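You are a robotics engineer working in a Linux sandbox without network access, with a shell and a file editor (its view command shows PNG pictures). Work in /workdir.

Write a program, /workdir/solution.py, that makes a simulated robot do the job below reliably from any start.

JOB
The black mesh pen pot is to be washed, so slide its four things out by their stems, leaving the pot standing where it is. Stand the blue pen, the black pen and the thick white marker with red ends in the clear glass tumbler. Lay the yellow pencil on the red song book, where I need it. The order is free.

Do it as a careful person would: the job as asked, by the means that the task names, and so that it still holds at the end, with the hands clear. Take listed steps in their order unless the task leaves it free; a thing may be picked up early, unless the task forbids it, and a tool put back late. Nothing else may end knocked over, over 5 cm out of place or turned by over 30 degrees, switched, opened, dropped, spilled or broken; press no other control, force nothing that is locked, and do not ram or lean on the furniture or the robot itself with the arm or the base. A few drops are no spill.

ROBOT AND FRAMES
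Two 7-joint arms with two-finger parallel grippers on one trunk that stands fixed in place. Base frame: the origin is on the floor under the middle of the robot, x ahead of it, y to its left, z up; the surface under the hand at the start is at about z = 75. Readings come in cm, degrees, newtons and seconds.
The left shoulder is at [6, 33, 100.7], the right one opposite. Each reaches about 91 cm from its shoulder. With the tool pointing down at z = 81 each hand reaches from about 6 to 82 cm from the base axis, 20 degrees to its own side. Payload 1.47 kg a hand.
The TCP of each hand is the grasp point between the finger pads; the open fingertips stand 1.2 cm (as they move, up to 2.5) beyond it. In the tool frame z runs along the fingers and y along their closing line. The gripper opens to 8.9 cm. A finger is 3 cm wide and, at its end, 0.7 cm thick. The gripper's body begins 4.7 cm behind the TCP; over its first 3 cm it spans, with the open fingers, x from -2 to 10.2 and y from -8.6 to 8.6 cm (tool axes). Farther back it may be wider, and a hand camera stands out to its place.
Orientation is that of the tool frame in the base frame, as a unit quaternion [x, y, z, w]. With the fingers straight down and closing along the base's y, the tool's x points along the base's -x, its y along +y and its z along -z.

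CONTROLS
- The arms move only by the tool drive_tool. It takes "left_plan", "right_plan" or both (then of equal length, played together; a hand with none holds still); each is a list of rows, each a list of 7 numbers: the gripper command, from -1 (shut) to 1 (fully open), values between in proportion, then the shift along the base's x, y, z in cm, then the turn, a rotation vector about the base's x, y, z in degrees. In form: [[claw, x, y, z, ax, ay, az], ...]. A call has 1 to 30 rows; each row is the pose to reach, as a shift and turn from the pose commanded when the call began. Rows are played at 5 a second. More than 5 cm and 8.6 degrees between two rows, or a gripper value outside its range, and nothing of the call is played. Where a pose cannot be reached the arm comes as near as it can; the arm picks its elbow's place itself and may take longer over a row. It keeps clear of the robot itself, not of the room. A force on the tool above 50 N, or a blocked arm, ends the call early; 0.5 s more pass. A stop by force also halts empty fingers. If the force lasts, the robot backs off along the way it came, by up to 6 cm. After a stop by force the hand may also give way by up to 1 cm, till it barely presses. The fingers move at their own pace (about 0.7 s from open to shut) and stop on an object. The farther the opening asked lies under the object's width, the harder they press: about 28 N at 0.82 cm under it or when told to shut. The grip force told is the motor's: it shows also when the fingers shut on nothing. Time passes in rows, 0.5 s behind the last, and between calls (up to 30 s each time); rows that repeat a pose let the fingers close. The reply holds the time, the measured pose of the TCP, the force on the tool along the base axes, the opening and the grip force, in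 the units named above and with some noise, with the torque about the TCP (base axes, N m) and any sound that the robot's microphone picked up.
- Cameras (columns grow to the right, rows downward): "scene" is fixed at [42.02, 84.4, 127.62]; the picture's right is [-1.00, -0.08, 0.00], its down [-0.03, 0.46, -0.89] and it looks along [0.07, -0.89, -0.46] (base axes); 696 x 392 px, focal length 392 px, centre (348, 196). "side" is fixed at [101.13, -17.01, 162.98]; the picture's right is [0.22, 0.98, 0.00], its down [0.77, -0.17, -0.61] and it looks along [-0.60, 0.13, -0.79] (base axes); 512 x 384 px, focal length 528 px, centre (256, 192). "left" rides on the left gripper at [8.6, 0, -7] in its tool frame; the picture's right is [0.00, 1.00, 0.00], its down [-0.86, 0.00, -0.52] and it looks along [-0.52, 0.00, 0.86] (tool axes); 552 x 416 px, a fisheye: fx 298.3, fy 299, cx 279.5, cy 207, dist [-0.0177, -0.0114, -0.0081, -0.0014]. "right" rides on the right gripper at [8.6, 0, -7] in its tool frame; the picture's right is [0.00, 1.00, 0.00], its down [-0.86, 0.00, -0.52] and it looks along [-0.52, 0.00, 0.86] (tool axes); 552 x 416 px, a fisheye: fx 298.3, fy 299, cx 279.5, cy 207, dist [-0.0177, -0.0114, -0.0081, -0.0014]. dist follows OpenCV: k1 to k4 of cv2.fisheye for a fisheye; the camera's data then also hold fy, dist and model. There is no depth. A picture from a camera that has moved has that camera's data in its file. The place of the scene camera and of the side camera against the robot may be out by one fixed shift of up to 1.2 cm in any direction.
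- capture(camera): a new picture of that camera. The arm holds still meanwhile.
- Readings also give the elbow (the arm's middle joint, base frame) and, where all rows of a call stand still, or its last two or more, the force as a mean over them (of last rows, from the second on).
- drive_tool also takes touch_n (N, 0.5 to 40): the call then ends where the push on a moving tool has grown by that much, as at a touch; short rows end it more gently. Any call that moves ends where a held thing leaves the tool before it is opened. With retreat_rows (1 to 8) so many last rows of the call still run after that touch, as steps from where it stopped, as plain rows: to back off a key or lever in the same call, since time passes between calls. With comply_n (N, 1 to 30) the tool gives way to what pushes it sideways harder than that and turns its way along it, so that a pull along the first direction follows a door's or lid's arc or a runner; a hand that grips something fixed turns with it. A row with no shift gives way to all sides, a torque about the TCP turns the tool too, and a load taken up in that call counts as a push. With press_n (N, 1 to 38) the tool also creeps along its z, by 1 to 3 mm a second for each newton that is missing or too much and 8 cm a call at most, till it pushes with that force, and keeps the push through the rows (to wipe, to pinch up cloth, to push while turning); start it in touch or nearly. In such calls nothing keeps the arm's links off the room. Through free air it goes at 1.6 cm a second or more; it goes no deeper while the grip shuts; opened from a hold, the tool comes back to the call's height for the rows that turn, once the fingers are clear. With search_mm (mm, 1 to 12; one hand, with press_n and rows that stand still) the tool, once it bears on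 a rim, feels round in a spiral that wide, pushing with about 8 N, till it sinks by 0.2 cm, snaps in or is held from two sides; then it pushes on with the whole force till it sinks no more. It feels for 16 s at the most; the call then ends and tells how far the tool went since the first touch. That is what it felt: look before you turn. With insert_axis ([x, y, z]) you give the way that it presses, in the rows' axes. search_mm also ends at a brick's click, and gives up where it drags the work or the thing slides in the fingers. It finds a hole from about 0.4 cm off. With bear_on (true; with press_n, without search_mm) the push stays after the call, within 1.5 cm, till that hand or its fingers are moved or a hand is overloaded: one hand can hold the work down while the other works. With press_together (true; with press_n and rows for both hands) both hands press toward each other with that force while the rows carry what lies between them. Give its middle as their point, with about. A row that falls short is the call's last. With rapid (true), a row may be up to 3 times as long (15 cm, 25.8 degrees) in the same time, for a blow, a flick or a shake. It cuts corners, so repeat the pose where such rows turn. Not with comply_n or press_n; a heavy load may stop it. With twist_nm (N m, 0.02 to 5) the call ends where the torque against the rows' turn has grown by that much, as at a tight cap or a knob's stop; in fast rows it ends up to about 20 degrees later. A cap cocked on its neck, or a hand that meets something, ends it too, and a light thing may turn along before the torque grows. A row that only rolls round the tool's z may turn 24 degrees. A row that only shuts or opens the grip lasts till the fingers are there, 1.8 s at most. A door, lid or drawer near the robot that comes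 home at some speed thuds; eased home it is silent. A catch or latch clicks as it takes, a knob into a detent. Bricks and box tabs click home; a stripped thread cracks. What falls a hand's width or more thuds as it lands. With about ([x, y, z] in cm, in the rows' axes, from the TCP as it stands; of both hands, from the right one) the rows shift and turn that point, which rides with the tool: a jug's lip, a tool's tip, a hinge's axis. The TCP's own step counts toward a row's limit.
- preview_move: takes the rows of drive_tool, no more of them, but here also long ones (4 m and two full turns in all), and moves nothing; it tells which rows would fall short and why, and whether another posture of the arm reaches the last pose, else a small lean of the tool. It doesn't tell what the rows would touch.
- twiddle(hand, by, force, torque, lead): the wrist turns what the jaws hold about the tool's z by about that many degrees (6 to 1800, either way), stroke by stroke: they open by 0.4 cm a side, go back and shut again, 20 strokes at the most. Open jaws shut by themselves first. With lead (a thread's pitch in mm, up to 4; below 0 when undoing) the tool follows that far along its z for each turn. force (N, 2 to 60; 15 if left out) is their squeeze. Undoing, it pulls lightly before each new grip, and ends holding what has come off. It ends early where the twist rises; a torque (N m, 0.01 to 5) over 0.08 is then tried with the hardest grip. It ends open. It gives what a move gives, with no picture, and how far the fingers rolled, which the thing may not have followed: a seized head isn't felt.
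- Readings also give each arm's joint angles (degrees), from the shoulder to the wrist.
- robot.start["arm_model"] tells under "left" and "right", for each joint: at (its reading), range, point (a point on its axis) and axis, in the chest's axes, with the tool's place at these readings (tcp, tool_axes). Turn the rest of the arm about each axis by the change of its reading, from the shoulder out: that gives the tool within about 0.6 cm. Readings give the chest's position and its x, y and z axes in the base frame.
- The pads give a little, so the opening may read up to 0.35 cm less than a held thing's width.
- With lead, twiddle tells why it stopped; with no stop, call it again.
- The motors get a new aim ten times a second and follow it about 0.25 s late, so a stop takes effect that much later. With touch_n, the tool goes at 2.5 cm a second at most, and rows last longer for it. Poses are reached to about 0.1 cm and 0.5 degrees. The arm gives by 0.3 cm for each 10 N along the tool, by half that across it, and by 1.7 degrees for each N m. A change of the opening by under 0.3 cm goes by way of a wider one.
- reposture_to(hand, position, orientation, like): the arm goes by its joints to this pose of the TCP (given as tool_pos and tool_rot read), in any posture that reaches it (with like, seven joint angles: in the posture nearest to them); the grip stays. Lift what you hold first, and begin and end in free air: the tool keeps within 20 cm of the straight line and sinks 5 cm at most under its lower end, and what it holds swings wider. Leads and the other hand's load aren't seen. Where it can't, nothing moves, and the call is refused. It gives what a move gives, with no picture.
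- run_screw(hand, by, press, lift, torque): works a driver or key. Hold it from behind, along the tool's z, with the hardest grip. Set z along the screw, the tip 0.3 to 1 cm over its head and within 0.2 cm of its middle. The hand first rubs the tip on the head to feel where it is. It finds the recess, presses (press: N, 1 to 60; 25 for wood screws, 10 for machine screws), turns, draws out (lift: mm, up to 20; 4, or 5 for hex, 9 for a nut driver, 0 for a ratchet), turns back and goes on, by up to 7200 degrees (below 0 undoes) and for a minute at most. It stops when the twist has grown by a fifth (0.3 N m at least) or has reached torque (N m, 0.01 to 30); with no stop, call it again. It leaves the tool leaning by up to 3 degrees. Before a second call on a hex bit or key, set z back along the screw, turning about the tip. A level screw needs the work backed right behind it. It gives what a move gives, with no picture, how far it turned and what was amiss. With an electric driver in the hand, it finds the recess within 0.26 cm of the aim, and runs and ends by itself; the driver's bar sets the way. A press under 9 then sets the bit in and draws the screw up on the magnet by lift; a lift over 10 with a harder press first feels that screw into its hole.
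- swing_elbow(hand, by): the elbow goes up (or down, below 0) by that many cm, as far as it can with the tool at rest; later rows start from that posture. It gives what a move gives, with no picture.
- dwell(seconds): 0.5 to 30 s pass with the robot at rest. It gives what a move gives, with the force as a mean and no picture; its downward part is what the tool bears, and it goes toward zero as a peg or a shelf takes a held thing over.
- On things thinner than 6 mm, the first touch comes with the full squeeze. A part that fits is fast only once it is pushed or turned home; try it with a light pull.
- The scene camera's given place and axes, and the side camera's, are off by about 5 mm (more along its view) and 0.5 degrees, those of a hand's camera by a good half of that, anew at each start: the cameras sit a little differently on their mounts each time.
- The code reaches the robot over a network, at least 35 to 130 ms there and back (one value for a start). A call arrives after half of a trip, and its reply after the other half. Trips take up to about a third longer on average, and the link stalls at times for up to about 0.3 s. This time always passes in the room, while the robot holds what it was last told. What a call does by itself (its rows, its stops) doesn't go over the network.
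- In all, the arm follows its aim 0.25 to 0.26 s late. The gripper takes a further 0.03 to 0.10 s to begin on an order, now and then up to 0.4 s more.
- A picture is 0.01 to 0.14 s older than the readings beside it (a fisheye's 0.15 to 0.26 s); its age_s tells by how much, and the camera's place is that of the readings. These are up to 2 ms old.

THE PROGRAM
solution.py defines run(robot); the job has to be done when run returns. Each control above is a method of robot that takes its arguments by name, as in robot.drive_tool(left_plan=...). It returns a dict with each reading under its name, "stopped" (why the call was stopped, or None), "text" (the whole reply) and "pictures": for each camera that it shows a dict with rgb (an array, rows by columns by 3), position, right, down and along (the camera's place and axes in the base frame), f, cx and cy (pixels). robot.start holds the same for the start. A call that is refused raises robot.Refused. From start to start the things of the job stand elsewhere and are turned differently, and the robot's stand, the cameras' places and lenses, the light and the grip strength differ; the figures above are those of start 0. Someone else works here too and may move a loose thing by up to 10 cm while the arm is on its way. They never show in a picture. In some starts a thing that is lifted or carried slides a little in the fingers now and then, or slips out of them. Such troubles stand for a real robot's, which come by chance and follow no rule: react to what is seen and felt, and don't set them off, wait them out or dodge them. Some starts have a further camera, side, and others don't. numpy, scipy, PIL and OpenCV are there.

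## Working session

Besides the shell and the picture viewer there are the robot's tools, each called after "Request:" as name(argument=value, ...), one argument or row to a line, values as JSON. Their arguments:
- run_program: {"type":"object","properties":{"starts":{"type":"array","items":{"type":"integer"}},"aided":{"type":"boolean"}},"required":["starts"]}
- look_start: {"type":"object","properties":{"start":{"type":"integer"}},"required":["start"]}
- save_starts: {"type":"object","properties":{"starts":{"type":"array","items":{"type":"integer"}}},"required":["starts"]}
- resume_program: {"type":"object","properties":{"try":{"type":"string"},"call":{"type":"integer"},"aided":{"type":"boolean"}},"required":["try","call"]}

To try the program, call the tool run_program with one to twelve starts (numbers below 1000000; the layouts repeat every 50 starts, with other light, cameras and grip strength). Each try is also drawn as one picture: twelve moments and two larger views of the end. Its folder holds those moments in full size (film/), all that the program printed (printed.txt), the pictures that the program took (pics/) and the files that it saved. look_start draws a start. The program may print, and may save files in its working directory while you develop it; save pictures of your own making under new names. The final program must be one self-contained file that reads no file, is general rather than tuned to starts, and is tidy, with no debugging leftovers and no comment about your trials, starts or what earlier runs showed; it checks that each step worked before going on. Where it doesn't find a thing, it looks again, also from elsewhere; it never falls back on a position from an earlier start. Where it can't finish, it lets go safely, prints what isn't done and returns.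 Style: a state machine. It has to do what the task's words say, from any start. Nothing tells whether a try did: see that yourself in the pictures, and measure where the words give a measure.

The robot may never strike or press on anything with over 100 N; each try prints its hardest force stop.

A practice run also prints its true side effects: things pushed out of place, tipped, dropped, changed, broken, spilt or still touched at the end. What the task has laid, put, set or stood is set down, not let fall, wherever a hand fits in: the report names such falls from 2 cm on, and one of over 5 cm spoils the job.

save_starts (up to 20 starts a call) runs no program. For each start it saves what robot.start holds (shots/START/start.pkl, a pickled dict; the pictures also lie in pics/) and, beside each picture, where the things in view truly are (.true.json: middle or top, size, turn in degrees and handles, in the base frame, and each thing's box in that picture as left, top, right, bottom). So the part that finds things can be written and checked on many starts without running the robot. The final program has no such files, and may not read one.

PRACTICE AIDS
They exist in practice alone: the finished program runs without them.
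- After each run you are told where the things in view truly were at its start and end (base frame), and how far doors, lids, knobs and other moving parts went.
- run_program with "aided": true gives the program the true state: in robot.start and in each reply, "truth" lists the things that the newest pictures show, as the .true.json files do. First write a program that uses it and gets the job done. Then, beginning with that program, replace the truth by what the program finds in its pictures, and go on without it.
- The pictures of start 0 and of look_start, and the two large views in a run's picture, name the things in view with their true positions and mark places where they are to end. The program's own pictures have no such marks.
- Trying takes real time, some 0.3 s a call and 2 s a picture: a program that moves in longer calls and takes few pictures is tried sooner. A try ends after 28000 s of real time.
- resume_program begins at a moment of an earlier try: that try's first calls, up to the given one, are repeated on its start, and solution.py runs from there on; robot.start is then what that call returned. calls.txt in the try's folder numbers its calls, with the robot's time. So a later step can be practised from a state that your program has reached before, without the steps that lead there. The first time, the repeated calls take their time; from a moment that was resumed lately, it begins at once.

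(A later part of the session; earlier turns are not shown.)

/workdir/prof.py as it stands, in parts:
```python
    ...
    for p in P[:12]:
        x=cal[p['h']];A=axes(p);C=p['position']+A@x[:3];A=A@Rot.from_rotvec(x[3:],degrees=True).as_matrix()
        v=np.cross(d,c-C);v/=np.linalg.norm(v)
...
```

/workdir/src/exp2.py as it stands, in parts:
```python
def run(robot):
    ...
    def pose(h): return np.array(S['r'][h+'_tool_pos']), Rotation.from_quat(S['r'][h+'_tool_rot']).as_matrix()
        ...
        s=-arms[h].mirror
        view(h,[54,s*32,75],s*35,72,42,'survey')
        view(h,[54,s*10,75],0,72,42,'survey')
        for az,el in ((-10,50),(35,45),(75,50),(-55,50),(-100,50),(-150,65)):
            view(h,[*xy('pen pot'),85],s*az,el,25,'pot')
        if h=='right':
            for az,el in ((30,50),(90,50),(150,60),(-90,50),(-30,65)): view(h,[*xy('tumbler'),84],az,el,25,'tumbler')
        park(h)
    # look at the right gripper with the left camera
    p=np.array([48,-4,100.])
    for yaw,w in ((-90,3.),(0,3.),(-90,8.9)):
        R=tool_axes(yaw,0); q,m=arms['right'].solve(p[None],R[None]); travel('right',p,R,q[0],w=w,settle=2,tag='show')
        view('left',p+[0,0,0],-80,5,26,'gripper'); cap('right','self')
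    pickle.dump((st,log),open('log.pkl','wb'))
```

View /workdir/v/a.png

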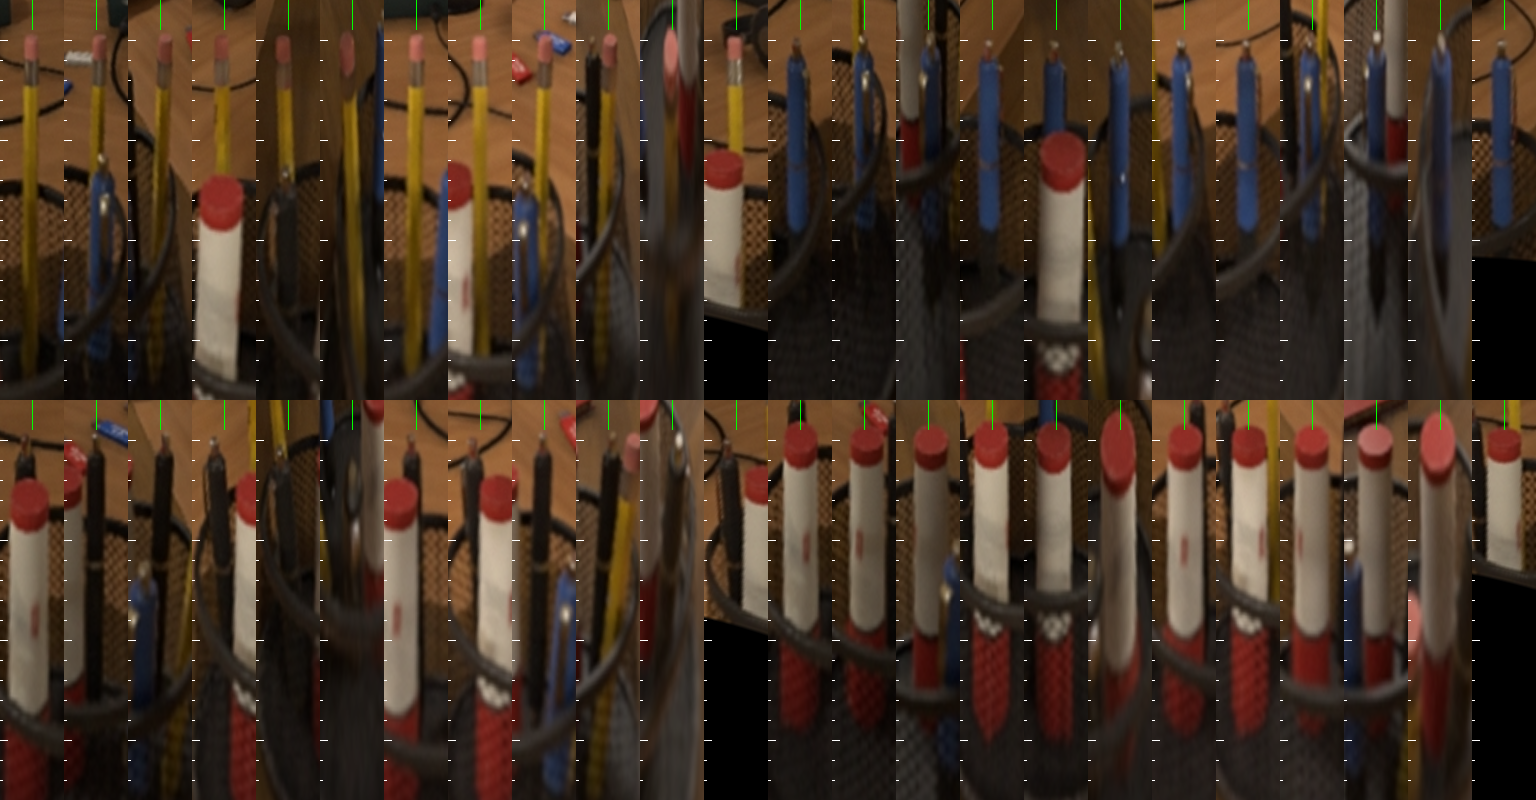

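```bash
cd /workdir; cat > src/a_base.py <<'E'
"""Empty the pen pot: stand the three pens in the tumbler, lay the pencil on the song book.

Lengths are in cm, angles in degrees and forces in newtons, all in the base frame unless a
name says otherwise. A pose is a pair: the TCP's place and the tool's axes as matrix columns.
"""
from dataclasses import dataclass, replace
from itertools import combinations, product

import cv2
import numpy as np
from scipy.optimize import least_squares
from scipy.spatial.transform import Rotation

DESK = 75.0
WORK_AREA = np.array([[28.0, -64.0], [84.0, 64.0]])
UP = np.array([0.0, 0.0, 1.0])

TOOL_DOWN = np.diag([-1.0, 1.0, -1.0])
CAMERA_AT = np.array([8.6, 0.0, -7.0])
CAMERA_LOOKS = np.array([-0.517, 0.0, 0.856])
CAMERA_PITCH = 58.9
FULL_OPENING = 8.9

RANDOM = np.random.default_rng(0)


# ---------------------------------------------------------------- geometry

def unit(v):
    v = np.asarray(v, float)
    return v / (np.linalg.norm(v, axis=-1, keepdims=True) + 1e-12)


def heading(angle):
    """Level unit vectors at these angles from the base's x."""
    a = np.radians(angle)
    return np.stack([np.cos(a), np.sin(a), np.zeros_like(a)], -1)


def turn(vector):
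    """Rotation matrices of rotation vectors."""
    vector = np.asarray(vector, float)
    flat = Rotation.from_rotvec(vector.reshape(-1, 3), degrees=True).as_matrix()
    return flat.reshape(vector.shape + (3,))


def turn_between(start, end):
    """Rotation vectors that take the first orientations to the second."""
    delta = end @ np.swapaxes(start, -1, -2)
    flat = Rotation.from_matrix(delta.reshape(-1, 3, 3)).as_rotvec(degrees=True)
    return flat.reshape(delta.shape[:-1])


def rotate(R, v):
    return (R @ np.asarray(v, float)[..., None])[..., 0]


def tool_axes(yaw, tilt):
    """The tool pointing down, tilted towards the heading yaw, with its camera behind it."""
    return turn([0, 0, yaw]) @ turn([0, -tilt, 0]) @ TOOL_DOWN


def grid(low, high, step):
    """Points that fill a box, in an array shaped like the box."""
    ticks = [np.arange(a, b + 1e-6, step) for a, b in zip(low, high)]
    return np.stack(np.meshgrid(*ticks, indexing="ij"), -1)


def ramp(value, zero, one):
    return np.clip((value - zero) / (one - zero), 0, 1)


def climb(score, start, spread, rounds=14, samples=90):
    """Maximise a vectorised score near a guess; gives the best vector and its score."""
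    centre, spread = np.array(start, float), np.array(spread, float)
    best = centre
    for _ in range(rounds):
        trials = centre + RANDOM.normal(size=(samples, len(centre))) * spread
        trials[:2] = best, centre
        scores = score(trials)
        elite = trials[np.argsort(-scores)[:samples // 7]]
        spread = 0.4 * spread + 0.6 * np.sqrt(((elite - centre) ** 2).mean(0))
        best, centre = elite[0], elite.mean(0)
    return best, float(scores.max())


# ---------------------------------------------------------------- the things

@dataclass(frozen=True)
class Kind:
    """A pen or pencil. Its bands are (from, to, colour), measured from its blunt end."""
    name: str
    length: float
    radius: float
    bands: tuple
    goal: str

    @property
    def main_band(self):
        return max(self.bands, key=lambda band: band[1] - band[0])


MARKER = Kind("marker", 13.5, 0.87, ((0, 0.7, "red"), (0.7, 9, "white"), (9, 13, "red")), "tumbler")
BLUE_PEN = Kind("blue pen", 14.2, 0.5, ((1, 9.3, "blue"),), "tumbler")
BLACK_PEN = Kind("black pen", 14.2, 0.5, ((1, 12.8, "black"),), "tumbler")
PENCIL = Kind("pencil", 17.2, 0.38, ((2.1, 15.6, "yellow"),), "book")
KINDS = (MARKER, BLUE_PEN, BLACK_PEN, PENCIL)


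@dataclass
class Rod:
    """Where a pen or pencil is: its blunt end, and the direction from there to its point."""
    kind: Kind
    end: np.ndarray
    axis: np.ndarray
    score: float = 0.0

    def at(self, distance):
        return self.end + np.asarray(distance, float)[..., None] * self.axis

    @property
    def middle(self):
        return self.at(self.kind.length / 2)

    @property
    def ends(self):
        return self.at([0, self.kind.length])

    @property
    def foot(self):
        return min(self.ends, key=lambda point: point[2])

    @property
    def head(self):
        return max(self.ends, key=lambda point: point[2])

    def balls(self):
        """Spheres (x, y, z, radius) that fill the rod."""
        radius = self.kind.radius
        points = self.at(np.linspace(radius / 2, self.kind.length - radius / 2, 24))
        return np.column_stack([points, np.full(len(points), radius + 0.05)])

    def in_tool(self, pose):
        return replace(self, end=(self.end - pose[0]) @ pose[1], axis=self.axis @ pose[1])

    def in_base(self, pose):
        return replace(self, end=pose[0] + pose[1] @ self.end, axis=pose[1] @ self.axis)


@dataclass
class Cup:
    """The pot or the tumbler: heights of its rim and inner floor, and its radii there."""
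    name: str
    rim: float
    floor: float
    rim_radius: float
    floor_radius: float
    centre: np.ndarray = None

    def point(self, z):
        return np.array([*self.centre, z])

    def balls(self):
        """Spheres (x, y, z, radius) that outline the wall."""
        rings = [self.point(self.rim - drop) + self.rim_radius * heading(np.arange(0, 360, step))
                 for drop, step in ((0.15, 9), (2, 20), (4.5, 20), (7, 20))]
        points = np.vstack(rings)
        return np.column_stack([points, np.full(len(points), 0.18)])

    def holds(self, rod):
        foot, head = rod.foot, rod.head
        return (np.linalg.norm(foot[:2] - self.centre) < self.rim_radius
                and foot[2] < self.rim - 4 and head[2] > self.rim)


POT = Cup("pot", DESK + 9.8, DESK + 0.3, 3.85, 3.7)
TUMBLER = Cup("tumbler", DESK + 9.2, DESK + 1.0, 3.85, 2.7)


@dataclass
class Book:
    """The song book; its yaw is the heading of its long side."""
    centre: np.ndarray
    yaw: float
    name = "book"
    top = DESK + 1.4
    half_size = np.array([10.5, 7.75])

    def point(self, z):
        return np.array([*self.centre, z])

    def inset(self, points):
        """How far inside the cover's edges these points lie, seen from above."""
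        local = (points[..., :2] - self.centre) @ turn([0, 0, self.yaw])[:2, :2]
        return (self.half_size - np.abs(local)).min(-1)

    def holds(self, rod):
        return (self.inset(rod.ends).min() > -1 and self.inset(rod.middle) > 2
                and rod.head[2] < self.top + 1.8)


# ---------------------------------------------------------------- the gripper's shape

def fingertip(opening):
    """How far beyond the TCP the fingertips stand; they ride on swinging links."""
    return np.sqrt(5.5 ** 2 - (opening / 2 - 0.9) ** 2) - 3.0


def gripper_boxes(opening, shut_to=None):
    """Low and high corners, in tool axes, of the boxes that fill the gripper's +y half.

    With shut_to they also fill the room that the fingers sweep while they shut so far.
    """
    outer = opening / 2
    inner = outer if shut_to is None else shut_to / 2
    tip = fingertip(opening)
    return np.array([
        [[-1.55, inner, tip - 2.1], [1.55, outer + 0.75, tip]],
        [[-1.6, inner, tip - 4.2], [1.6, outer + 1.4, tip - 2.1]],
        [[-1.8, inner + 0.2, tip - 5.4], [1.8, outer + 2.6, tip - 4.2]],
        [[-1.8, min(inner + 0.2, 1.2), -8.0], [1.8, outer + 4.2, tip - 5.4]],
        [[-2.3, 0, -7.7], [2.3, 5.2, -4.7]],
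        [[-4.0, 0, -26.0], [4.0, 5.6, -7.7]],
        [[-6.6, 0, -13.0], [-3.0, 3.8, -7.7]],
        [[6.6, 0, -11.0], [11.0, 2.2, -5.2]],
        [[3.0, 0, -14.0], [9.0, 1.2, -8.0]],
    ])


def box_corners(boxes):
    """The corners of the gripper's boxes and of their mirror images, box by box."""
    picks = np.array(list(product((0, 1), repeat=3)))
    corners = boxes[:, picks, np.arange(3)]
    return np.concatenate([corners, corners * [1, -1, 1]])


E
cat > src/b_see.py <<'E'
# ---------------------------------------------------------------- seeing

class View:
    """One picture of a hand camera, as maps of how well each pixel fits each colour."""

    def __init__(self, picture, mount, opening):
        """mount is the camera's shift and turn on its hand; calibrate() refines it in place."""
        self.picture, self.mount = picture, mount
        self.told_axes = np.column_stack([picture[key] for key in ("right", "down", "along")])
        self.open = self._open_pixels(opening)
        self.maps = self._colour_maps()
        self.features = None

    @property
    def position(self):
        return self.picture["position"] + self.told_axes @ self.mount[:3]

    def _pixels(self, local):
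        """Fisheye projection of points in the camera's axes."""
        lens = self.picture
        x, y, z = np.moveaxis(local.astype(np.float32), -1, 0)
        off = np.hypot(x, y) + 1e-6
        angle = np.minimum(np.arctan2(off, z), 1.25)
        k1, k2, k3, k4 = map(float, lens["dist"])
        square = angle * angle
        scale = angle * (1 + square * (k1 + square * (k2 + square * (k3 + square * k4)))) / off
        return np.stack([lens["cx"] + lens["f"] * scale * x, lens["cy"] + lens["fy"] * scale * y], -1)

    def _open_pixels(self, opening):
        """1 where neither the gripper nor the lens's border hides the room."""
        lens = self.picture
        mask = np.zeros(lens["rgb"].shape[:2], np.uint8)
        cv2.circle(mask, (int(lens["cx"]), int(lens["cy"])), int(0.95 * lens["f"]), 1, -1)
        axes = np.column_stack([np.cross([0, 1, 0], CAMERA_LOOKS), [0, 1, 0], CAMERA_LOOKS])
        for corners in box_corners(gripper_boxes(opening)[:5]):
            outline = cv2.convexHull(self._pixels((corners - CAMERA_AT) @ axes).astype(np.int32))
            cv2.fillConvexPoly(mask, outline, 0)
        return cv2.erode(mask, np.ones((9, 9)), borderValue=0).astype(np.float32)

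    def _colour_maps(self):
        """Colours are judged against the desk's wood, which takes out the light and the cast."""
        rgb = cv2.GaussianBlur(self.picture["rgb"].astype(np.float32), (0, 0), 0.7)
        red, green, blue = np.moveaxis(np.log(rgb + 5), -1, 0)
        warm, cool = red - green, blue - green
        wood = (self.open > 0) & (np.abs(warm - 0.42) < 0.2) & (np.abs(cool + 0.62) < 0.3)
        if wood.sum() < 2000:
            wood = self.open > 0
        warm, cool = warm - np.median(warm[wood]), cool - np.median(cool[wood])
        light = green - np.percentile(green[wood], 35)
        grey = cool - warm
        maps = {
            "red": ramp(warm, 0.25, 0.55),
            "yellow": ramp(-cool, 0.3, 0.75) * ramp(warm, 0.15, 0.05),
            "blue": ramp(grey, 1.0, 1.45),
            "white": ramp(grey, 0.25, 0.5) * ramp(grey, 1.4, 1.1) * ramp(light, -0.05, 0.35),
            "black": ramp(light, -0.05, -0.85) * ramp(grey, -0.1, 0.3) * ramp(grey, 1.4, 1.1),
            "grey": ramp(grey, 0.25, 0.55),
            "rim": ramp(cv2.morphologyEx(grey, cv2.MORPH_TOPHAT, np.ones((9, 9))), 0.04, 0.25),
        }
        return {name: (values * self.open).astype(np.float32) for name, values in maps.items()}

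    def thin(self, colour):
        """The map of a colour without its broad patches."""
        disc = cv2.getStructuringElement(cv2.MORPH_ELLIPSE, (41, 41) if colour == "white" else (21, 21))
        return cv2.morphologyEx(self.maps[colour], cv2.MORPH_TOPHAT, disc)

    def sample(self, images, points):
        """The values of up to four images where these points show, along a last axis."""
        axes = self.told_axes @ turn(self.mount[3:])
        pixels = self._pixels((points - self.position) @ axes).reshape(-1, 2)
        count = len(pixels)
        pixels = np.resize(pixels, (count // 1024 + 1, 1024, 2)).astype(np.float32)
        values = cv2.remap(np.dstack(images), pixels, None, cv2.INTER_LINEAR)
        return values.reshape(-1, len(images))[:count].reshape(points.shape[:-1] + (len(images),))

    def desk_features(self):
        """SIFT features of the desk as seen from above: their places, rays and descriptors."""
        if self.features is None:
            points = grid([*WORK_AREA[0], DESK], [*WORK_AREA[1], DESK], 0.13)[:, :, 0]
            seen = self.sample([self.picture["rgb"][..., 1].astype(np.float32), self.open], points)
            near = np.linalg.norm(points - self.position, axis=-1) < 48
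            mask = cv2.erode(((seen[..., 1] > 0.99) & near).astype(np.uint8), np.ones((9, 9)))
            sift = cv2.SIFT_create(nfeatures=900, contrastThreshold=0.008)
            image = seen[..., 0].astype(np.uint8)
            spots = [cv2.KeyPoint(*spot.pt, spot.size, 0, 0, spot.octave)
                     for spot in {spot.pt: spot for spot in sift.detect(image, mask)}.values()]
            spots, descriptors = sift.compute(image, spots)
            places = points[0, 0] + 0.13 * np.array([[s.pt[1], s.pt[0], 0] for s in spots]).reshape(-1, 3)
            rays = unit(places - self.position) @ self.told_axes @ turn(self.mount[3:])
            self.features = places, rays, descriptors
        return self.features


def calibrate(views):
    """Refine the mount that these views share, so that their rays to one feature meet."""
    pairs = []
    for one, other in combinations(views, 2):
        (places, rays, marks), (places2, rays2, marks2) = one.desk_features(), other.desk_features()
        if min(len(places), len(places2)) < 10:
            continue
        near = (np.linalg.norm(places[:, None] - places2, axis=2) < 3).astype(np.uint8)
        matches = [(m[0].queryIdx, m[0].trainIdx)
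                   for m in cv2.BFMatcher().knnMatch(marks, marks2, 2, near)
                   if len(m) == 2 and m[0].distance < min(220, 0.7 * m[1].distance)]
        if len(matches) >= 8:
            first, second = np.array(matches[:60]).T
            pairs.append((one, rays[first], other, rays2[second]))

    def misses(mount):
        gaps, twist = [mount / 0.06], turn(mount[3:])
        for one, rays, other, rays2 in pairs:
            normal = unit(np.cross(rays @ (one.told_axes @ twist).T, rays2 @ (other.told_axes @ twist).T))
            base = one.picture["position"] - other.picture["position"]
            gaps.append(normal @ (base + (one.told_axes - other.told_axes) @ mount[:3]) / 0.08)
        return np.concatenate(gaps)

    def robust_misses(mount):
        gaps = misses(mount)
        gaps[6:] = np.sign(gaps[6:]) * np.sqrt(np.log1p(gaps[6:] ** 2))
        return gaps

    if len(pairs) >= 3:
        views[0].mount[:] = least_squares(robust_misses, np.zeros(6)).x


def mean_seen(views, image_of, points, least=1.0):
    """The mean of a map at these points, over the views that show them."""
    total = sum(view.sample([image_of(view), view.open], points) for view in views)
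    return total[..., 0] / np.maximum(total[..., 1], least)


def search_box(near, reach):
    if near is None:
        return WORK_AREA
    return np.array([near[:2] - reach, near[:2] + reach])


def find_cup(views, cup, near=None):
    """Find a cup by the ring of its rim; the pot's floor is grey and the tumbler's is not."""
    step = 0.125
    low, high = search_box(near, 17)
    points = grid([*low, cup.rim - 0.15], [*high, cup.rim - 0.15], step)[:, :, 0]
    reach = np.linalg.norm(grid([-5, -5], [5, 5], step), axis=-1)
    ring = np.exp(-0.5 * ((reach - cup.rim_radius) / 0.13) ** 2)
    beside = np.exp(-0.5 * ((np.abs(reach - cup.rim_radius) - 0.6) / 0.15) ** 2)
    disc = (reach < 3.3) / (reach < 3.3).sum()
    rims = cv2.filter2D(mean_seen(views, lambda v: v.maps["rim"], points), -1,
                        ring / ring.sum() - beside / beside.sum())
    points[..., 2] = cup.floor
    floors = cv2.filter2D(mean_seen(views, lambda v: v.maps["grey"], points), -1, disc)
    scores = rims * (ramp(floors, 0.55, 0.75) if cup.name == POT.name else ramp(floors, 0.8, 0.6))
    best = np.unravel_index(scores.argmax(), scores.shape)
    DEBUG.append((cup.name, round(float(scores[best]), 2), round(float(floors[best]), 2)))
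    if scores[best] < 0.15:
        return None
    return replace(cup, centre=points[best][:2].copy())


def find_book(views, near=None):
    """Find the red rectangle of the book's cover."""
    step = 0.5
    low, high = search_box(near, 28)
    points = grid([*low, Book.top], [*high, Book.top], step)[:, :, 0]
    red = np.max([view.sample([view.maps["red"]], points)[..., 0] for view in views], axis=0)
    offsets = grid([-15, -15], [15, 15], step)
    best_score, best = 0.0, None
    for yaw in range(0, 180, 4):
        inset = Book(np.zeros(2), yaw).inset(offsets)
        kernel = (inset > 0) * np.where(inset < 2, 2.0, 0.5) - ((inset <= 0) & (inset > -2)) * 2.0
        scores = cv2.filter2D(red, -1, kernel / kernel[inset > 0].sum(), borderType=cv2.BORDER_CONSTANT)
        place = np.unravel_index(scores.argmax(), scores.shape)
        if scores[place] > best_score:
            best_score, best = scores[place], Book(points[place][:2].copy(), yaw)
    DEBUG.append(("book", round(float(best_score), 2)))
    return best if best_score > 0.45 else None


def rod_scores(views, kind, ends, axes):
    """How well the views show a bar with this kind's bands and width at each trial place."""
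    stations = np.arange(-1.4, kind.length + 1.5, 0.4)
    colours = sorted({band[2] for band in kind.bands})
    wanted = np.zeros((len(stations), len(colours)))
    for start, stop, colour in kind.bands:
        wanted[(stations >= start) & (stations < stop), colours.index(colour)] = 1
    unwanted = np.outer(wanted.sum(1) == 0, [colour == kind.main_band[2] for colour in colours])
    flank = kind.radius + 0.22
    across = np.array([-flank, -0.6 * kind.radius, 0, 0.6 * kind.radius, flank])
    bulge = np.array([0, 0.8, 1, 0.8, 0]) * kind.radius
    spine = ends[:, None] + stations[:, None] * axes[:, None]
    total, shown = 0.0, 0.0
    for view in views:
        side = unit(np.cross(axes, view.position - ends))
        lanes = across[:, None] * side[:, None] + bulge[:, None] * np.cross(side, axes)[:, None]
        seen = view.sample([view.maps[colour] for colour in colours] + [view.open],
                           spine[:, :, None] + lanes[:, None])
        visible = seen[..., -1].min(2)[..., None]
        bar = (seen[:, :, 1:4, :-1].mean(2) - seen[:, :, ::4, :-1].mean(2)) * visible
        total = total + (bar * wanted - np.maximum(bar, 0) * unwanted).sum((1, 2))
        shown = shown + (visible * wanted).sum((1, 2))
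    return total / wanted.sum() / len(views)


def fit_rod(views, guess, spread, penalty):
    """Refine a rod's place; penalty(ends, axes) weighs against unlikely places."""
    kind = guess.kind
    across = unit(np.cross(guess.axis, [0.6, 0.7, 0.2]))
    frame = np.array([across, np.cross(guess.axis, across), guess.axis])

    def places(x):
        axes = unit(guess.axis + x[:, 3:] @ frame[:2] / 5)
        return guess.at(5) + x[:, :3] @ frame - 5 * axes, axes

    def score(x):
        return rod_scores(views, kind, *places(x)) - penalty(*places(x))

    best, value = climb(score, np.zeros(5), spread * np.array([1, 1, 2.5, 1, 1]))
    ends, axes = places(best[None])
    return Rod(kind, ends[0], axes[0], value)


def find_rod(views, kind, low, high, penalty):
    """The best fit of a rod inside a box: lines through the voxels of its colour, refined."""
    step = 0.4
    start, stop, colour = kind.main_band
    voxels = grid(low, high, step)
    evidence = mean_seen(views, lambda view: view.thin(colour), voxels, least=min(len(views), 2.0))
    order = np.argsort(-evidence, axis=None)[:900]
    seeds = voxels.reshape(-1, 3)[order]
    chance = evidence.ravel()[order].astype(float) ** 4 + 1e-9
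    first, second = seeds[RANDOM.choice(len(seeds), (2, 40000), p=chance / chance.sum())]
    apart = np.linalg.norm(second - first, axis=1)
    usable = np.flatnonzero((apart > 2) & (apart < stop - start))[:12000]
    if not len(usable):
        return None
    axes = unit(second[usable] - first[usable])
    lead = start + RANDOM.random(len(usable)) * (stop - start - apart[usable])
    ends = first[usable] - lead[:, None] * axes
    points = ends[:, None] + np.linspace(start, stop, 14)[:, None] * axes[:, None]
    cells = np.rint((points - low) / step).astype(int) + 1
    cells = np.clip(cells, 0, np.array(evidence.shape) + 1)
    rough = np.pad(evidence, 1)[tuple(np.moveaxis(cells, -1, 0))].mean(1) - penalty(ends, axes)
    keep = np.argsort(-rough)[:500]
    ends, axes = ends[keep], axes[keep]
    scores = rod_scores(views, kind, ends, axes) - penalty(ends, axes)
    fits = []
    for _ in range(3):
        best = scores.argmax()
        fits.append(fit_rod(views, Rod(kind, ends[best], axes[best]), 0.2, penalty))
        alike = (np.linalg.norm(ends - ends[best], axis=1) < 2) & (axes @ axes[best] > 0.97)
        scores[alike] = -9
    return max(fits, key=lambda rod: rod.score)


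E
cat > t_see.py <<'E'
import sys,time,pickle
DEBUG=[]
exec(open('src/a_base.py').read()); exec(open('src/b_see.py').read())
st,log=pickle.load(open('runs/004_start0/log.pkl','rb'))
M={'left':np.zeros(6),'right':np.zeros(6)}
V=[(e[1],e[2],View(e[3]['pictures'][e[1]],M[e[1]],e[4][e[1]+'_gripper_width'])) for e in log if e[0]=='cap']
sv=[v for h,t,v in V if t=='survey']
t=time.time();print(find_cup(sv,POT),find_cup(sv,TUMBLER),find_book(sv),DEBUG,time.time()-t)
for h in M:
    t=time.time();calibrate([v for hh,tt,v in V if hh==h and tt in('survey','pot')][:6]);print(h,M[h].round(2),time.time()-t)
    pv=[v for hh,tt,v in V if hh==h and tt=='pot'][:4]
    pot=find_cup(pv,POT,np.array([58,3]));print(pot.centre,DEBUG[-1],[find_cup([v],POT,np.array([58,3])).centre for v in pv],DEBUG[-4:])
    for k in KINDS:
        def pen(ends,axes):
            low=np.minimum(ends[:,2],ends[:,2]+axes[:,2]*k.length)
            return 0.05*np.minimum(np.abs(low-75.35),3)
        t=time.time();r=find_rod(pv,k,pot.point(75)-[9,9,0],pot.point(93)+[9,9,0],pen)
        print(k.name,r.middle.round(2),r.axis.round(3),r.foot.round(2),round(r.score,2),round(time.time()-t,1))
tv=[v for hh,tt,v in V if tt=='tumbler']
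print([find_cup([v],TUMBLER,np.array([50,-25])).centre for v in tv],DEBUG[-5:])
ims=[]
for v in (pv[0],tv[0]):
    ims.append(np.hstack([v.picture['rgb'][:,:,::-1]*(0.5+0.5*v.open[...,None]),np.dstack([v.maps['blue'],v.maps['yellow'],v.maps['red']])*255+v.maps['white'][...,None]*200,np.dstack([v.maps['black'],v.maps['rim'],v.maps['black']])*255]))
cv2.imwrite('v/a.png',np.vstack(ims).clip(0,255))
E
python3 t_see.py
```

```text
Cup(name='pot', rim=84.8, floor=75.3, rim_radius=3.85, floor_radius=3.7, centre=array([59.625,  5.125])) Cup(name='tumbler', rim=84.2, floor=76.0, rim_radius=3.85, floor_radius=2.7, centre=array([ 55.875, -28.75 ])) Book(centre=array([48.5, 27. ]), yaw=36) [('pot', 0.26, 0.74), ('tumbler', 0.19, 0.01), ('book', 0.83)] 0.39930224418640137
left [-0.13  0.11 -0.14 -0.16  0.05 -0.14] 0.8749446868896484
[60.     5.125] ('pot', 0.4, 0.75) [array([60.125,  5.125]), array([60.  ,  5.25]), array([60.  ,  5.25]), array([60.125,  5.   ])] [('pot', 0.41, 0.77), ('pot', 0.35, 0.71), ('pot', 0.35, 0.71), ('pot', 0.44, 0.78)]
marker [60.3   6.65 82.43] [-0.005  0.01  -1.   ] [60.27  6.71 75.69] 0.76 0.5
blue pen [60.1   2.26 82.67] [ 0.002  0.104 -0.995] [60.11  3.   75.6 ] 0.57 0.3
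black pen [62.49  6.42 82.69] [-0.032 -0.052 -0.998] [62.26  6.05 75.6 ] 0.38 0.3
pencil [62.76  3.52 83.86] [-0.123  0.068 -0.99 ] [61.7   4.1  75.34] 0.48 0.3
right [ 0.05  0.01  0.01 -0.02  0.08  0.05] 0.8098292350769043
[59.75  5.  ] ('pot', 0.4, 0.79) [array([59.625,  5.125]), array([59.625,  5.25 ]), array([59.75 ,  4.875]), array([59.875,  5.   ])] [('pot', 0.43, 0.8), ('pot', 0.44, 0.75), ('pot', 0.49, 0.88), ('pot', 0.46, 0.75)]
marker [60.1   6.61 82.1 ] [-0.013  0.001 -1.   ] [60.01  6.62 75.35] 0.78 0.5
blue pen [59.89  2.27 82.41] [-0.001  0.112 -0.994] [59.89  3.07 75.35] 0.55 0.3
black pen [61.76  5.83 82.17] [-0.208 -0.183 -0.961] [60.29  4.53 75.35] 0.29 0.3
pencil [62.63  3.44 83.87] [-0.123  0.06  -0.991] [61.58  3.96 75.35] 0.63 0.4Traceback (most recent call last):
  File "/workdir/t_see.py", line 20, in <module>
    print([find_cup([v],TUMBLER,np.array([50,-25])).centre for v in tv],DEBUG[-5:])
           ^^^^^^^^^^^^^^^^^^^^^^^^^^^^^^^^^^^^^^^^^^^^^^^
AttributeError: 'NoneType' object has no attribute 'centre'
```

View /workdir/v/a.png

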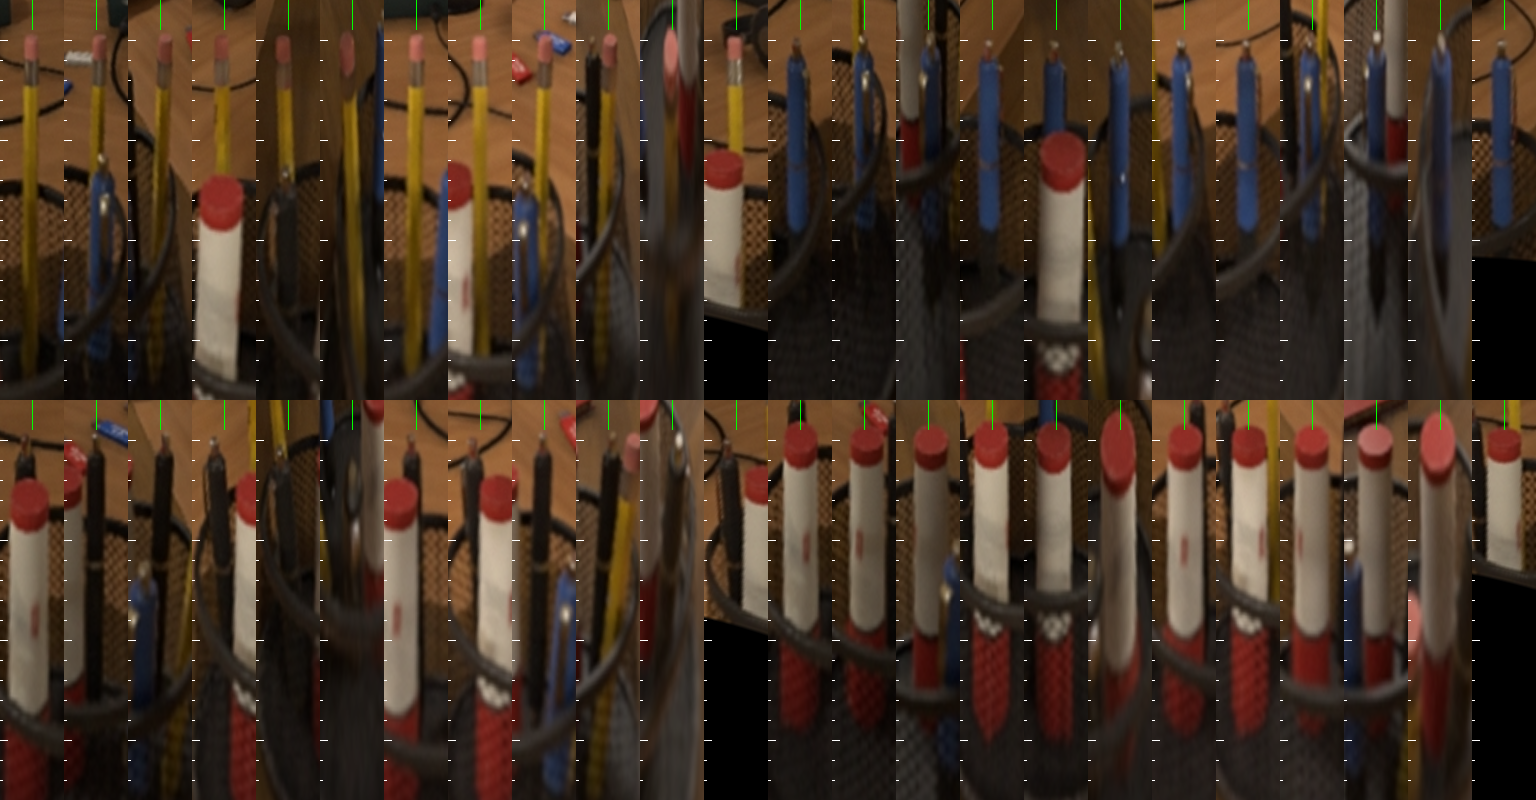

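```bash
cd /workdir; python3 - <<'E'
s=open('src/exp2.py').read()
i=s.index("    # look at the right gripper"); j=s.index("    pickle.dump")
s=s[:i]+s[j:]
s="_f=open('trace.txt','w')\n_p=print\ndef print(*a): _p(*a,file=_f,flush=True)\n"+s
open('solution.py','w').write(open('src/kin.py').read()+s)
E
```

```text
(no output)
```

Request:
run_program(
  starts=[5,13,14,19],
  aided=true,
)

```text
start 5: the program ran to its end; ended at 87 s after 49 calls; force stops 0; side effects: none; picture: runs/005_start5/film.png
truly, at the start (base frame, cm): pencil middle [62.8, -1.6, 83.9], turned 151.0 degrees; song book middle [48.7, 29.5, 75.7], turned 148.0 degrees; pen middle [59.9, -2.8, 82.5], turned 92.0 degrees; tumbler middle [56.5, -13.7, 79.6], turned 34.0 degrees; marker pen middle [60.2, 1.6, 82.1], turned 17.0 degrees; pen middle [62.5, 1.3, 82.5], turned -154.0 degrees; pen pot middle [60.0, 0.0, 79.9], turned -90.0 degrees
truly, at the end (base frame, cm): pencil middle [62.8, -1.6, 83.9], turned 151.0 degrees; song book middle [48.7, 29.5, 75.7], turned 148.0 degrees; pen middle [59.9, -2.8, 82.5], turned 92.0 degrees; tumbler middle [56.5, -13.7, 79.6], turned 34.0 degrees; marker pen middle [60.2, 1.6, 82.1], turned 17.0 degrees; pen middle [62.5, 1.3, 82.5], turned -154.0 degrees
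truly, parts that move: highest b key turns from 0 (shut) to 3 (open) degrees: -0 at the start, -0 to -0 on the way, -0 at the end; highest a key turns from 0 (shut) to 3 (open) degrees: -0 at the start, -0 to -0 on the way, -0 at the end; top c key turns from 0 (shut) to 3 (open) degrees: -0 at the start, -0 to -0 on the way, -0 at the end; highest g key turns from 0 (shut) to 3 (open) degrees: -0 at the start, -0 to -0 on the way, -0 at the end; highest a sharp key turns from 0 (shut) to 3 (open) degrees: -0 at the start, -0 to -0 on the way, -0 at the end; highest f key turns from 0 (shut) to 3 (open) degrees: -0 at the start, -0 to -0 on the way, -0 at the end; highest g sharp key turns from 0 (shut) to 3 (open) degrees: -0 at the start, -0 to -0 on the way, -0 at the end; highest e key turns from 0 (shut) to 3 (open) degrees: -0 at the start, -0 to -0 on the way, -0 at the end

start 13: the program ran to its end; ended at 86 s after 49 calls; force stops 0; side effects: none; picture: runs/005_start13/film.png
truly, at the start (base frame, cm): pencil middle [57.8, -6.6, 83.9], turned 151.0 degrees; song book middle [43.4, 16.1, 75.7], turned -151.0 degrees; pen middle [54.9, -7.8, 82.5], turned 92.0 degrees; tumbler middle [42.5, -28.2, 79.6], turned -109.0 degrees; marker pen middle [55.2, -3.4, 82.1], turned 17.0 degrees; pen middle [57.5, -3.7, 82.5], turned -154.0 degrees; pen pot middle [55.0, -5.0, 79.9], turned -90.0 degrees; top c key middle [66.5, 26.6, 81.0], turned to -0.0 degrees (shut 0.0, open 3.0); highest b key middle [65.7, 28.7, 81.0], turned to -0.0 degrees (shut 0.0, open 3.0)
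truly, at the end (base frame, cm): pencil middle [57.8, -6.6, 83.9], turned 151.0 degrees; song book middle [43.4, 16.1, 75.7], turned -151.0 degrees; pen middle [54.9, -7.8, 82.5], turned 92.0 degrees; tumbler middle [42.5, -28.2, 79.6], turned -109.0 degrees; marker pen middle [55.2, -3.4, 82.1], turned 17.0 degrees; pen middle [57.5, -3.7, 82.5], turned -154.0 degrees; highest f key middle [65.7, 36.2, 81.0], turned to -0.0 degrees (shut 0.0, open 3.0); highest g key middle [65.6, 33.7, 81.0], turned to -0.0 degrees (shut 0.0, open 3.0); highest e key middle [65.8, 38.1, 81.0], turned to -0.0 degrees (shut 0.0, open 3.0); highest a key middle [65.6, 31.2, 81.0], turned to -0.0 degrees (shut 0.0, open 3.0); highest d key middle [65.8, 40.7, 81.0], turned to -0.0 degrees (shut 0.0, open 3.0); highest b key middle [65.7, 28.7, 81.0], turned to -0.0 degrees (shut 0.0, open 3.0); highest c key middle [65.8, 43.2, 81.0], turned to -0.0 degrees (shut 0.0, open 3.0); high b key middle [65.7, 45.1, 81.0], turned to -0.0 degrees (shut 0.0, open 3.0); high a key middle [65.7, 47.6, 81.0], turned to -0.0 degrees (shut 0.0, open 3.0); top c key middle [66.5, 26.6, 81.0], turned to -0.0 degrees (shut 0.0, open 3.0)
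truly, parts that move: top c key turns from 0 (shut) to 3 (open) degrees: -0 at the start, -0 to -0 on the way, -0 at the end; highest b key turns from 0 (shut) to 3 (open) degrees: -0 at the start, -0 to -0 on the way, -0 at the end; highest a key turns from 0 (shut) to 3 (open) degrees: -0 at the start, -0 to -0 on the way, -0 at the end; highest g key turns from 0 (shut) to 3 (open) degrees: -0 at the start, -0 to -0 on the way, -0 at the end; highest f key turns from 0 (shut) to 3 (open) degrees: -0 at the start, -0 to -0 on the way, -0 at the end; highest e key turns from 0 (shut) to 3 (open) degrees: -0 at the start, -0 to -0 on the way, -0 at the end; highest d key turns from 0 (shut) to 3 (open) degrees: -0 at the start, -0 to -0 on the way, -0 at the end; highest a sharp key turns from 0 (shut) to 3 (open) degrees: -0 at the start, -0 to -0 on the way, -0 at the end

start 14: the program ran to its end; ended at 86 s after 47 calls; force stops 0; side effects: none; picture: runs/005_start14/film.png
truly, at the start (base frame, cm): pencil middle [62.8, 3.4, 83.9], turned 151.0 degrees; song book middle [51.3, 27.2, 75.7], turned 168.0 degrees; pen middle [59.9, 2.2, 82.5], turned 92.0 degrees; tumbler middle [60.5, -21.9, 79.6], turned -26.0 degrees; marker pen middle [60.2, 6.7, 82.1], turned 17.0 degrees; pen middle [62.5, 6.3, 82.5], turned -154.0 degrees; pen pot middle [60.0, 5.0, 79.9], turned -90.0 degrees; top c key middle [71.5, 36.6, 81.0], turned to -0.0 degrees (shut 0.0, open 3.0); highest b key middle [70.7, 38.7, 81.0], turned to -0.0 degrees (shut 0.0, open 3.0); highest a key middle [70.6, 41.2, 81.0], turned to -0.0 degrees (shut 0.0, open 3.0); highest a sharp key middle [74.1, 39.8, 82.3], turned to -0.0 degrees (shut 0.0, open 3.0)
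truly, at the end (base frame, cm): pencil middle [62.8, 3.4, 83.9], turned 151.0 degrees; song book middle [51.3, 27.2, 75.7], turned 168.0 degrees; pen middle [59.9, 2.2, 82.5], turned 92.0 degrees; tumbler middle [60.5, -21.9, 79.6], turned -26.0 degrees; marker pen middle [60.2, 6.7, 82.1], turned 17.0 degrees; pen middle [62.5, 6.3, 82.5], turned -154.0 degrees
truly, parts that move: top c key turns from 0 (shut) to 3 (open) degrees: -0 at the start, -0 to -0 on the way, -0 at the end; highest b key turns from 0 (shut) to 3 (open) degrees: -0 at the start, -0 to -0 on the way, -0 at the end; highest a key turns from 0 (shut) to 3 (open) degrees: -0 at the start, -0 to -0 on the way, -0 at the end; highest a sharp key turns from 0 (shut) to 3 (open) degrees: -0 at the start, -0 to -0 on the way, -0 at the end; highest g key turns from 0 (shut) to 3 (open) degrees: -0 at the start, -0 to -0 on the way, -0 at the end; highest g sharp key turns from 0 (shut) to 3 (open) degrees: -0 at the start, -0 to -0 on the way, -0 at the end; highest f key turns from 0 (shut) to 3 (open) degrees: -0 at the start, -0 to -0 on the way, -0 at the end; highest f sharp key turns from 0 (shut) to 3 (open) degrees: -0 at the start, -0 to -0 on the way, -0 at the end

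start 19: the program ran to its end; ended at 80 s after 43 calls; force stops 0; side effects: none; picture: runs/005_start19/film.png
truly, at the start (base frame, cm): pencil middle [67.8, 3.4, 83.9], turned 151.0 degrees; song book middle [55.3, 25.6, 75.7], turned 98.0 degrees; pen middle [64.9, 2.2, 82.5], turned 92.0 degrees; tumbler middle [64.6, -27.2, 79.6], turned -121.0 degrees; marker pen middle [65.2, 6.6, 82.1], turned 17.0 degrees; pen middle [67.5, 6.3, 82.5], turned -154.0 degrees
truly, at the end (base frame, cm): pencil middle [67.8, 3.4, 83.9], turned 151.0 degrees; song book middle [55.3, 25.6, 75.7], turned 98.0 degrees; pen middle [64.9, 2.2, 82.5], turned 92.0 degrees; tumbler middle [64.6, -27.2, 79.6], turned -121.0 degrees; marker pen middle [65.2, 6.6, 82.1], turned 17.0 degrees; pen middle [67.5, 6.3, 82.5], turned -154.0 degrees
truly, parts that move: highest b key turns from 0 (shut) to 3 (open) degrees: -0 at the start, -0 to -0 on the way, -0 at the end; top c key turns from 0 (shut) to 3 (open) degrees: -0 at the start, -0 to -0 on the way, -0 at the end; highest a key turns from 0 (shut) to 3 (open) degrees: -0 at the start, -0 to -0 on the way, -0 at the end; highest g key turns from 0 (shut) to 3 (open) degrees: -0 at the start, -0 to -0 on the way, -0 at the end; highest a sharp key turns from 0 (shut) to 3 (open) degrees: -0 at the start, -0 to -0 on the way, -0 at the end; highest f key turns from 0 (shut) to 3 (open) degrees: -0 at the start, -0 to -0 on the way, -0 at the end; highest g sharp key turns from 0 (shut) to 3 (open) degrees: -0 at the start, -0 to -0 on the way, -0 at the end; highest e key turns from 0 (shut) to 3 (open) degrees: -0 at the start, -0 to -0 on the way, -0 at the end
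```

```bash
cd /workdir; sed -i 's|\[mount / 0.06\]|[mount / 0.2]|' src/b_see.py; cat > t_see.py <<'E'
import sys,time,pickle
DEBUG=[]
exec(open('src/a_base.py').read()); exec(open('src/b_see.py').read())
np.set_printoptions(precision=2,suppress=True,linewidth=200)
REL={'marker':[0.2,1.65,82.1],'blue pen':[-0.1,-2.8,82.5],'black pen':[2.5,1.3,82.5],'pencil':[2.8,-1.6,83.9]}
ims=[]
for run in ['004_start0','005_start5','005_start13','005_start14','005_start19']:
    st,log=pickle.load(open(f'runs/{run}/log.pkl','rb'))
    T={t['name']:np.array(t['centre']) for t in st['truth']}; P=T['pencil'][:2]-[2.8,-1.6]
    M={'left':np.zeros(6),'right':np.zeros(6)}
    V=[(e[1],e[2],View(e[3]['pictures'][e[1]],M[e[1]],e[4][e[1]+'_gripper_width'])) for e in log if e[0]=='cap']
    sv=[v for h,t,v in V if t=='survey']
    def err(c,t): return None if c is None else c.centre-t[:2]
    DEBUG.clear();print(run,err(find_cup(sv,POT),P),err(find_cup(sv,TUMBLER),T['tumbler']),err(find_book(sv),T['song book']),DEBUG)
    for h in M:
        pv=[v for hh,tt,v in V if hh==h and tt=='pot'][:4]
        calibrate([v for hh,tt,v in V if hh==h and tt=='survey']+pv)
        pot=find_cup(pv,POT,P);o=[h,len(pv),M[h],err(pot,P)]
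        if pot is None: print(o,DEBUG[-1]);continue
        for k in KINDS:
            def pen(ends,axes):
                low=np.minimum(ends[:,2],ends[:,2]+axes[:,2]*k.length)
                return 0.05*np.minimum(np.abs(low-75.35),3)
            r=find_rod(pv,k,pot.point(75)-[9,9,0],pot.point(93)+[9,9,0],pen)
            o+=[k.name[:3],r.middle-REL[k.name]-[*P,0],round(r.score,2)]
            if k is BLACK_PEN: o+=['head',r.head-[*P,0]]
        print(*o)
    tv=[v for hh,tt,v in V if tt=='tumbler']; DEBUG.clear()
    print('  tumbler',*[err(find_cup([v],TUMBLER,T['tumbler']+[3,4,0]),T['tumbler']) for v in tv],[d[1] for d in DEBUG])
    row=[]
    for v in (pv[0],tv[0],tv[2]):
        c=np.s_[110:330,190:370]
        row+=[(v.picture['rgb'][:,:,::-1]*(0.5+0.5*v.open[...,None]))[c],(np.dstack([v.maps['black'],v.maps['rim'],v.maps['black']])*255)[c]]
    v=pv[0];row+=[(np.dstack([v.maps['blue'],v.maps['yellow'],v.maps['red']])*255+v.maps['white'][...,None]*200)[c]]
    ims.append(np.hstack(row))
cv2.imwrite('v/a.png',np.vstack(ims).clip(0,255).astype('u1'))
E
python3 t_see.py
```

```text
004_start0 [-0.38  0.12] [-0.23  0.25] [ 0.3 -0.4] [('pot', 0.26, 0.74), ('tumbler', 0.19, 0.01), ('book', 0.83)]
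left 4 [-0.18  0.01 -0.09 -0.27  0.16 -0.18] [0.   0.12] mar [ 0.1  -0.    0.27] 0.77 blu [0.21 0.05 0.11] 0.57 bla [-0.01  0.13  0.12] 0.38 head [ 2.72  1.8  89.7 ] pen [-0.03  0.12 -0.08] 0.48
right 4 [-0.   -0.    0.05 -0.09  0.16  0.16] [-0.25  0.  ] mar [-0.08 -0.04  0.  ] 0.78 blu [ 0.    0.06 -0.09] 0.54 bla [-0.78 -0.54 -0.39] 0.29 head [ 3.31  2.21 88.88] pen [-0.18  0.02 -0.03] 0.63
  tumbler [-0.12  0.  ] None [-13.75   0.25] [-0.25  0.12] [-0.25  0.25] [0.27, 0.13, 0.18, 0.19, 0.24]
005_start5 [-0.25  0.  ] [-0.25  0.07] [ 0.3 -0.5] [('pot', 0.19, 0.77), ('tumbler', 0.17, 0.01), ('book', 0.83)]
left 4 [ 0.12 -0.   -0.35 -0.12  0.13  0.05] [0.12 0.  ] mar [ 0.08 -0.19  0.45] 0.78 blu [ 0.2  -0.08  0.37] 0.53 bla [ 0.04 -0.07  0.27] 0.39 head [ 2.64  1.58 89.86] pen [ 0.02 -0.03 -0.01] 0.49
right 4 [ 0.24  0.15  0.07 -0.    0.22  0.07] [-0.12  0.12] mar [ 0.19  0.01 -0.  ] 0.86 blu [ 0.14 -0.07 -0.09] 0.7 bla [ 0.    0.04 -0.1 ] 0.37 head [ 3.21  1.74 89.46] pen [ 0.19 -0.04 -0.25] 0.68
  tumbler [0. 0.] [-5.12 21.  ] [-14.    -0.12] [0.12 0.25] [0.   0.12] [0.41, 0.21, 0.22, 0.21, 0.32]
005_start13 [-0.12 -0.38] [-11.   89.2] [ 0.1 -0.1] [('pot', 0.21, 0.74), ('tumbler', 0.15, 0.0), ('book', 0.81)]
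left 4 [-0.14  0.23 -0.12  0.05  0.27 -0.06] [0. 0.] mar [ 0.16 -0.1   0.23] 0.76 blu [0.17 0.03 0.26] 0.47 bla [-0.14  0.17  0.05] 0.35 head [ 2.9   1.52 89.63] pen [ 0.03  0.02 -0.03] 0.48
right 4 [ 0.13 -0.14 -0.18  0.02  0.24  0.27] [-0.25  0.12] mar [-0.02 -0.04  0.  ] 0.85 blu [ 0.07  0.04 -0.07] 0.57 bla [-0.3   0.02 -0.09] 0.31 head [ 2.82  1.8  89.46] pen [-0.07  0.01 -0.01] 0.62
  tumbler [-0.12 -0.13] [ 1.38 21.  ] [-0.38  0.12] None [-0.25  0.12] [0.23, 0.24, 0.19, 0.15, 0.21]
005_start14 [-0.5  -0.25] [-28.25  85.9 ] [-0.3 -0.7] [('pot', 0.22, 0.75), ('tumbler', 0.18, 0.0), ('book', 0.86)]
left 4 [ 0.3   0.41  0.07 -0.03  0.26 -0.29] [-0.12  0.12] mar [ 0.04 -0.    0.15] 0.82 blu [ 0.16  0.04 -0.03] 0.58 bla [-0.02  0.09  0.02] 0.41 head [ 2.68  1.84 89.61] pen [-0.08  0.14 -0.16] 0.49
right 4 [ 0.13 -0.06  0.01 -0.02 -0.12  0.2 ] [-0.12  0.  ] mar [-0.11 -0.13  0.26] 0.77 blu [0.   0.06 0.15] 0.52 bla [-0.67 -0.34 -0.34] 0.28 head [ 3.22  2.57 88.93] pen [-0.23 -0.   -0.02] 0.59
  tumbler [0.   0.25] [-0.25  0.25] [ 4.62 21.  ] [-0.25 -0.25] [0.12 0.  ] [0.18, 0.15, 0.16, 0.18, 0.19]
005_start19 [-0.25 -0.25] [ 0.28 -0.05] [-0.3 -0.6] [('pot', 0.16, 0.76), ('tumbler', 0.16, 0.25), ('book', 0.83)]
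left 4 [ 0.17  0.26 -0.11 -0.1   0.15 -0.19] [-0.12  0.12] mar [ 0.08 -0.05  0.17] 0.87 blu [0.18 0.01 0.02] 0.61 bla [0.01 0.06 0.  ] 0.37 head [ 2.7   1.8  89.59] pen [ 0.07  0.04 -0.14] 0.41
right 4 [-0.08 -0.17  0.03 -0.1  -0.03  0.1 ] [-0.25 -0.12] mar [-0.03 -0.17 -0.  ] 0.79 blu [-0.02 -0.03  0.06] 0.54 bla [-0.69 -0.46 -0.36] 0.31 head [ 3.22  2.36 88.93] pen [-0.23 -0.06 -0.04] 0.64
  tumbler [-5.12 21.  ] None [-0.25 -0.  ] [-0.25 -0.25] [ 0. -0.] [0.22, 0.14, 0.17, 0.21, 0.19]
```

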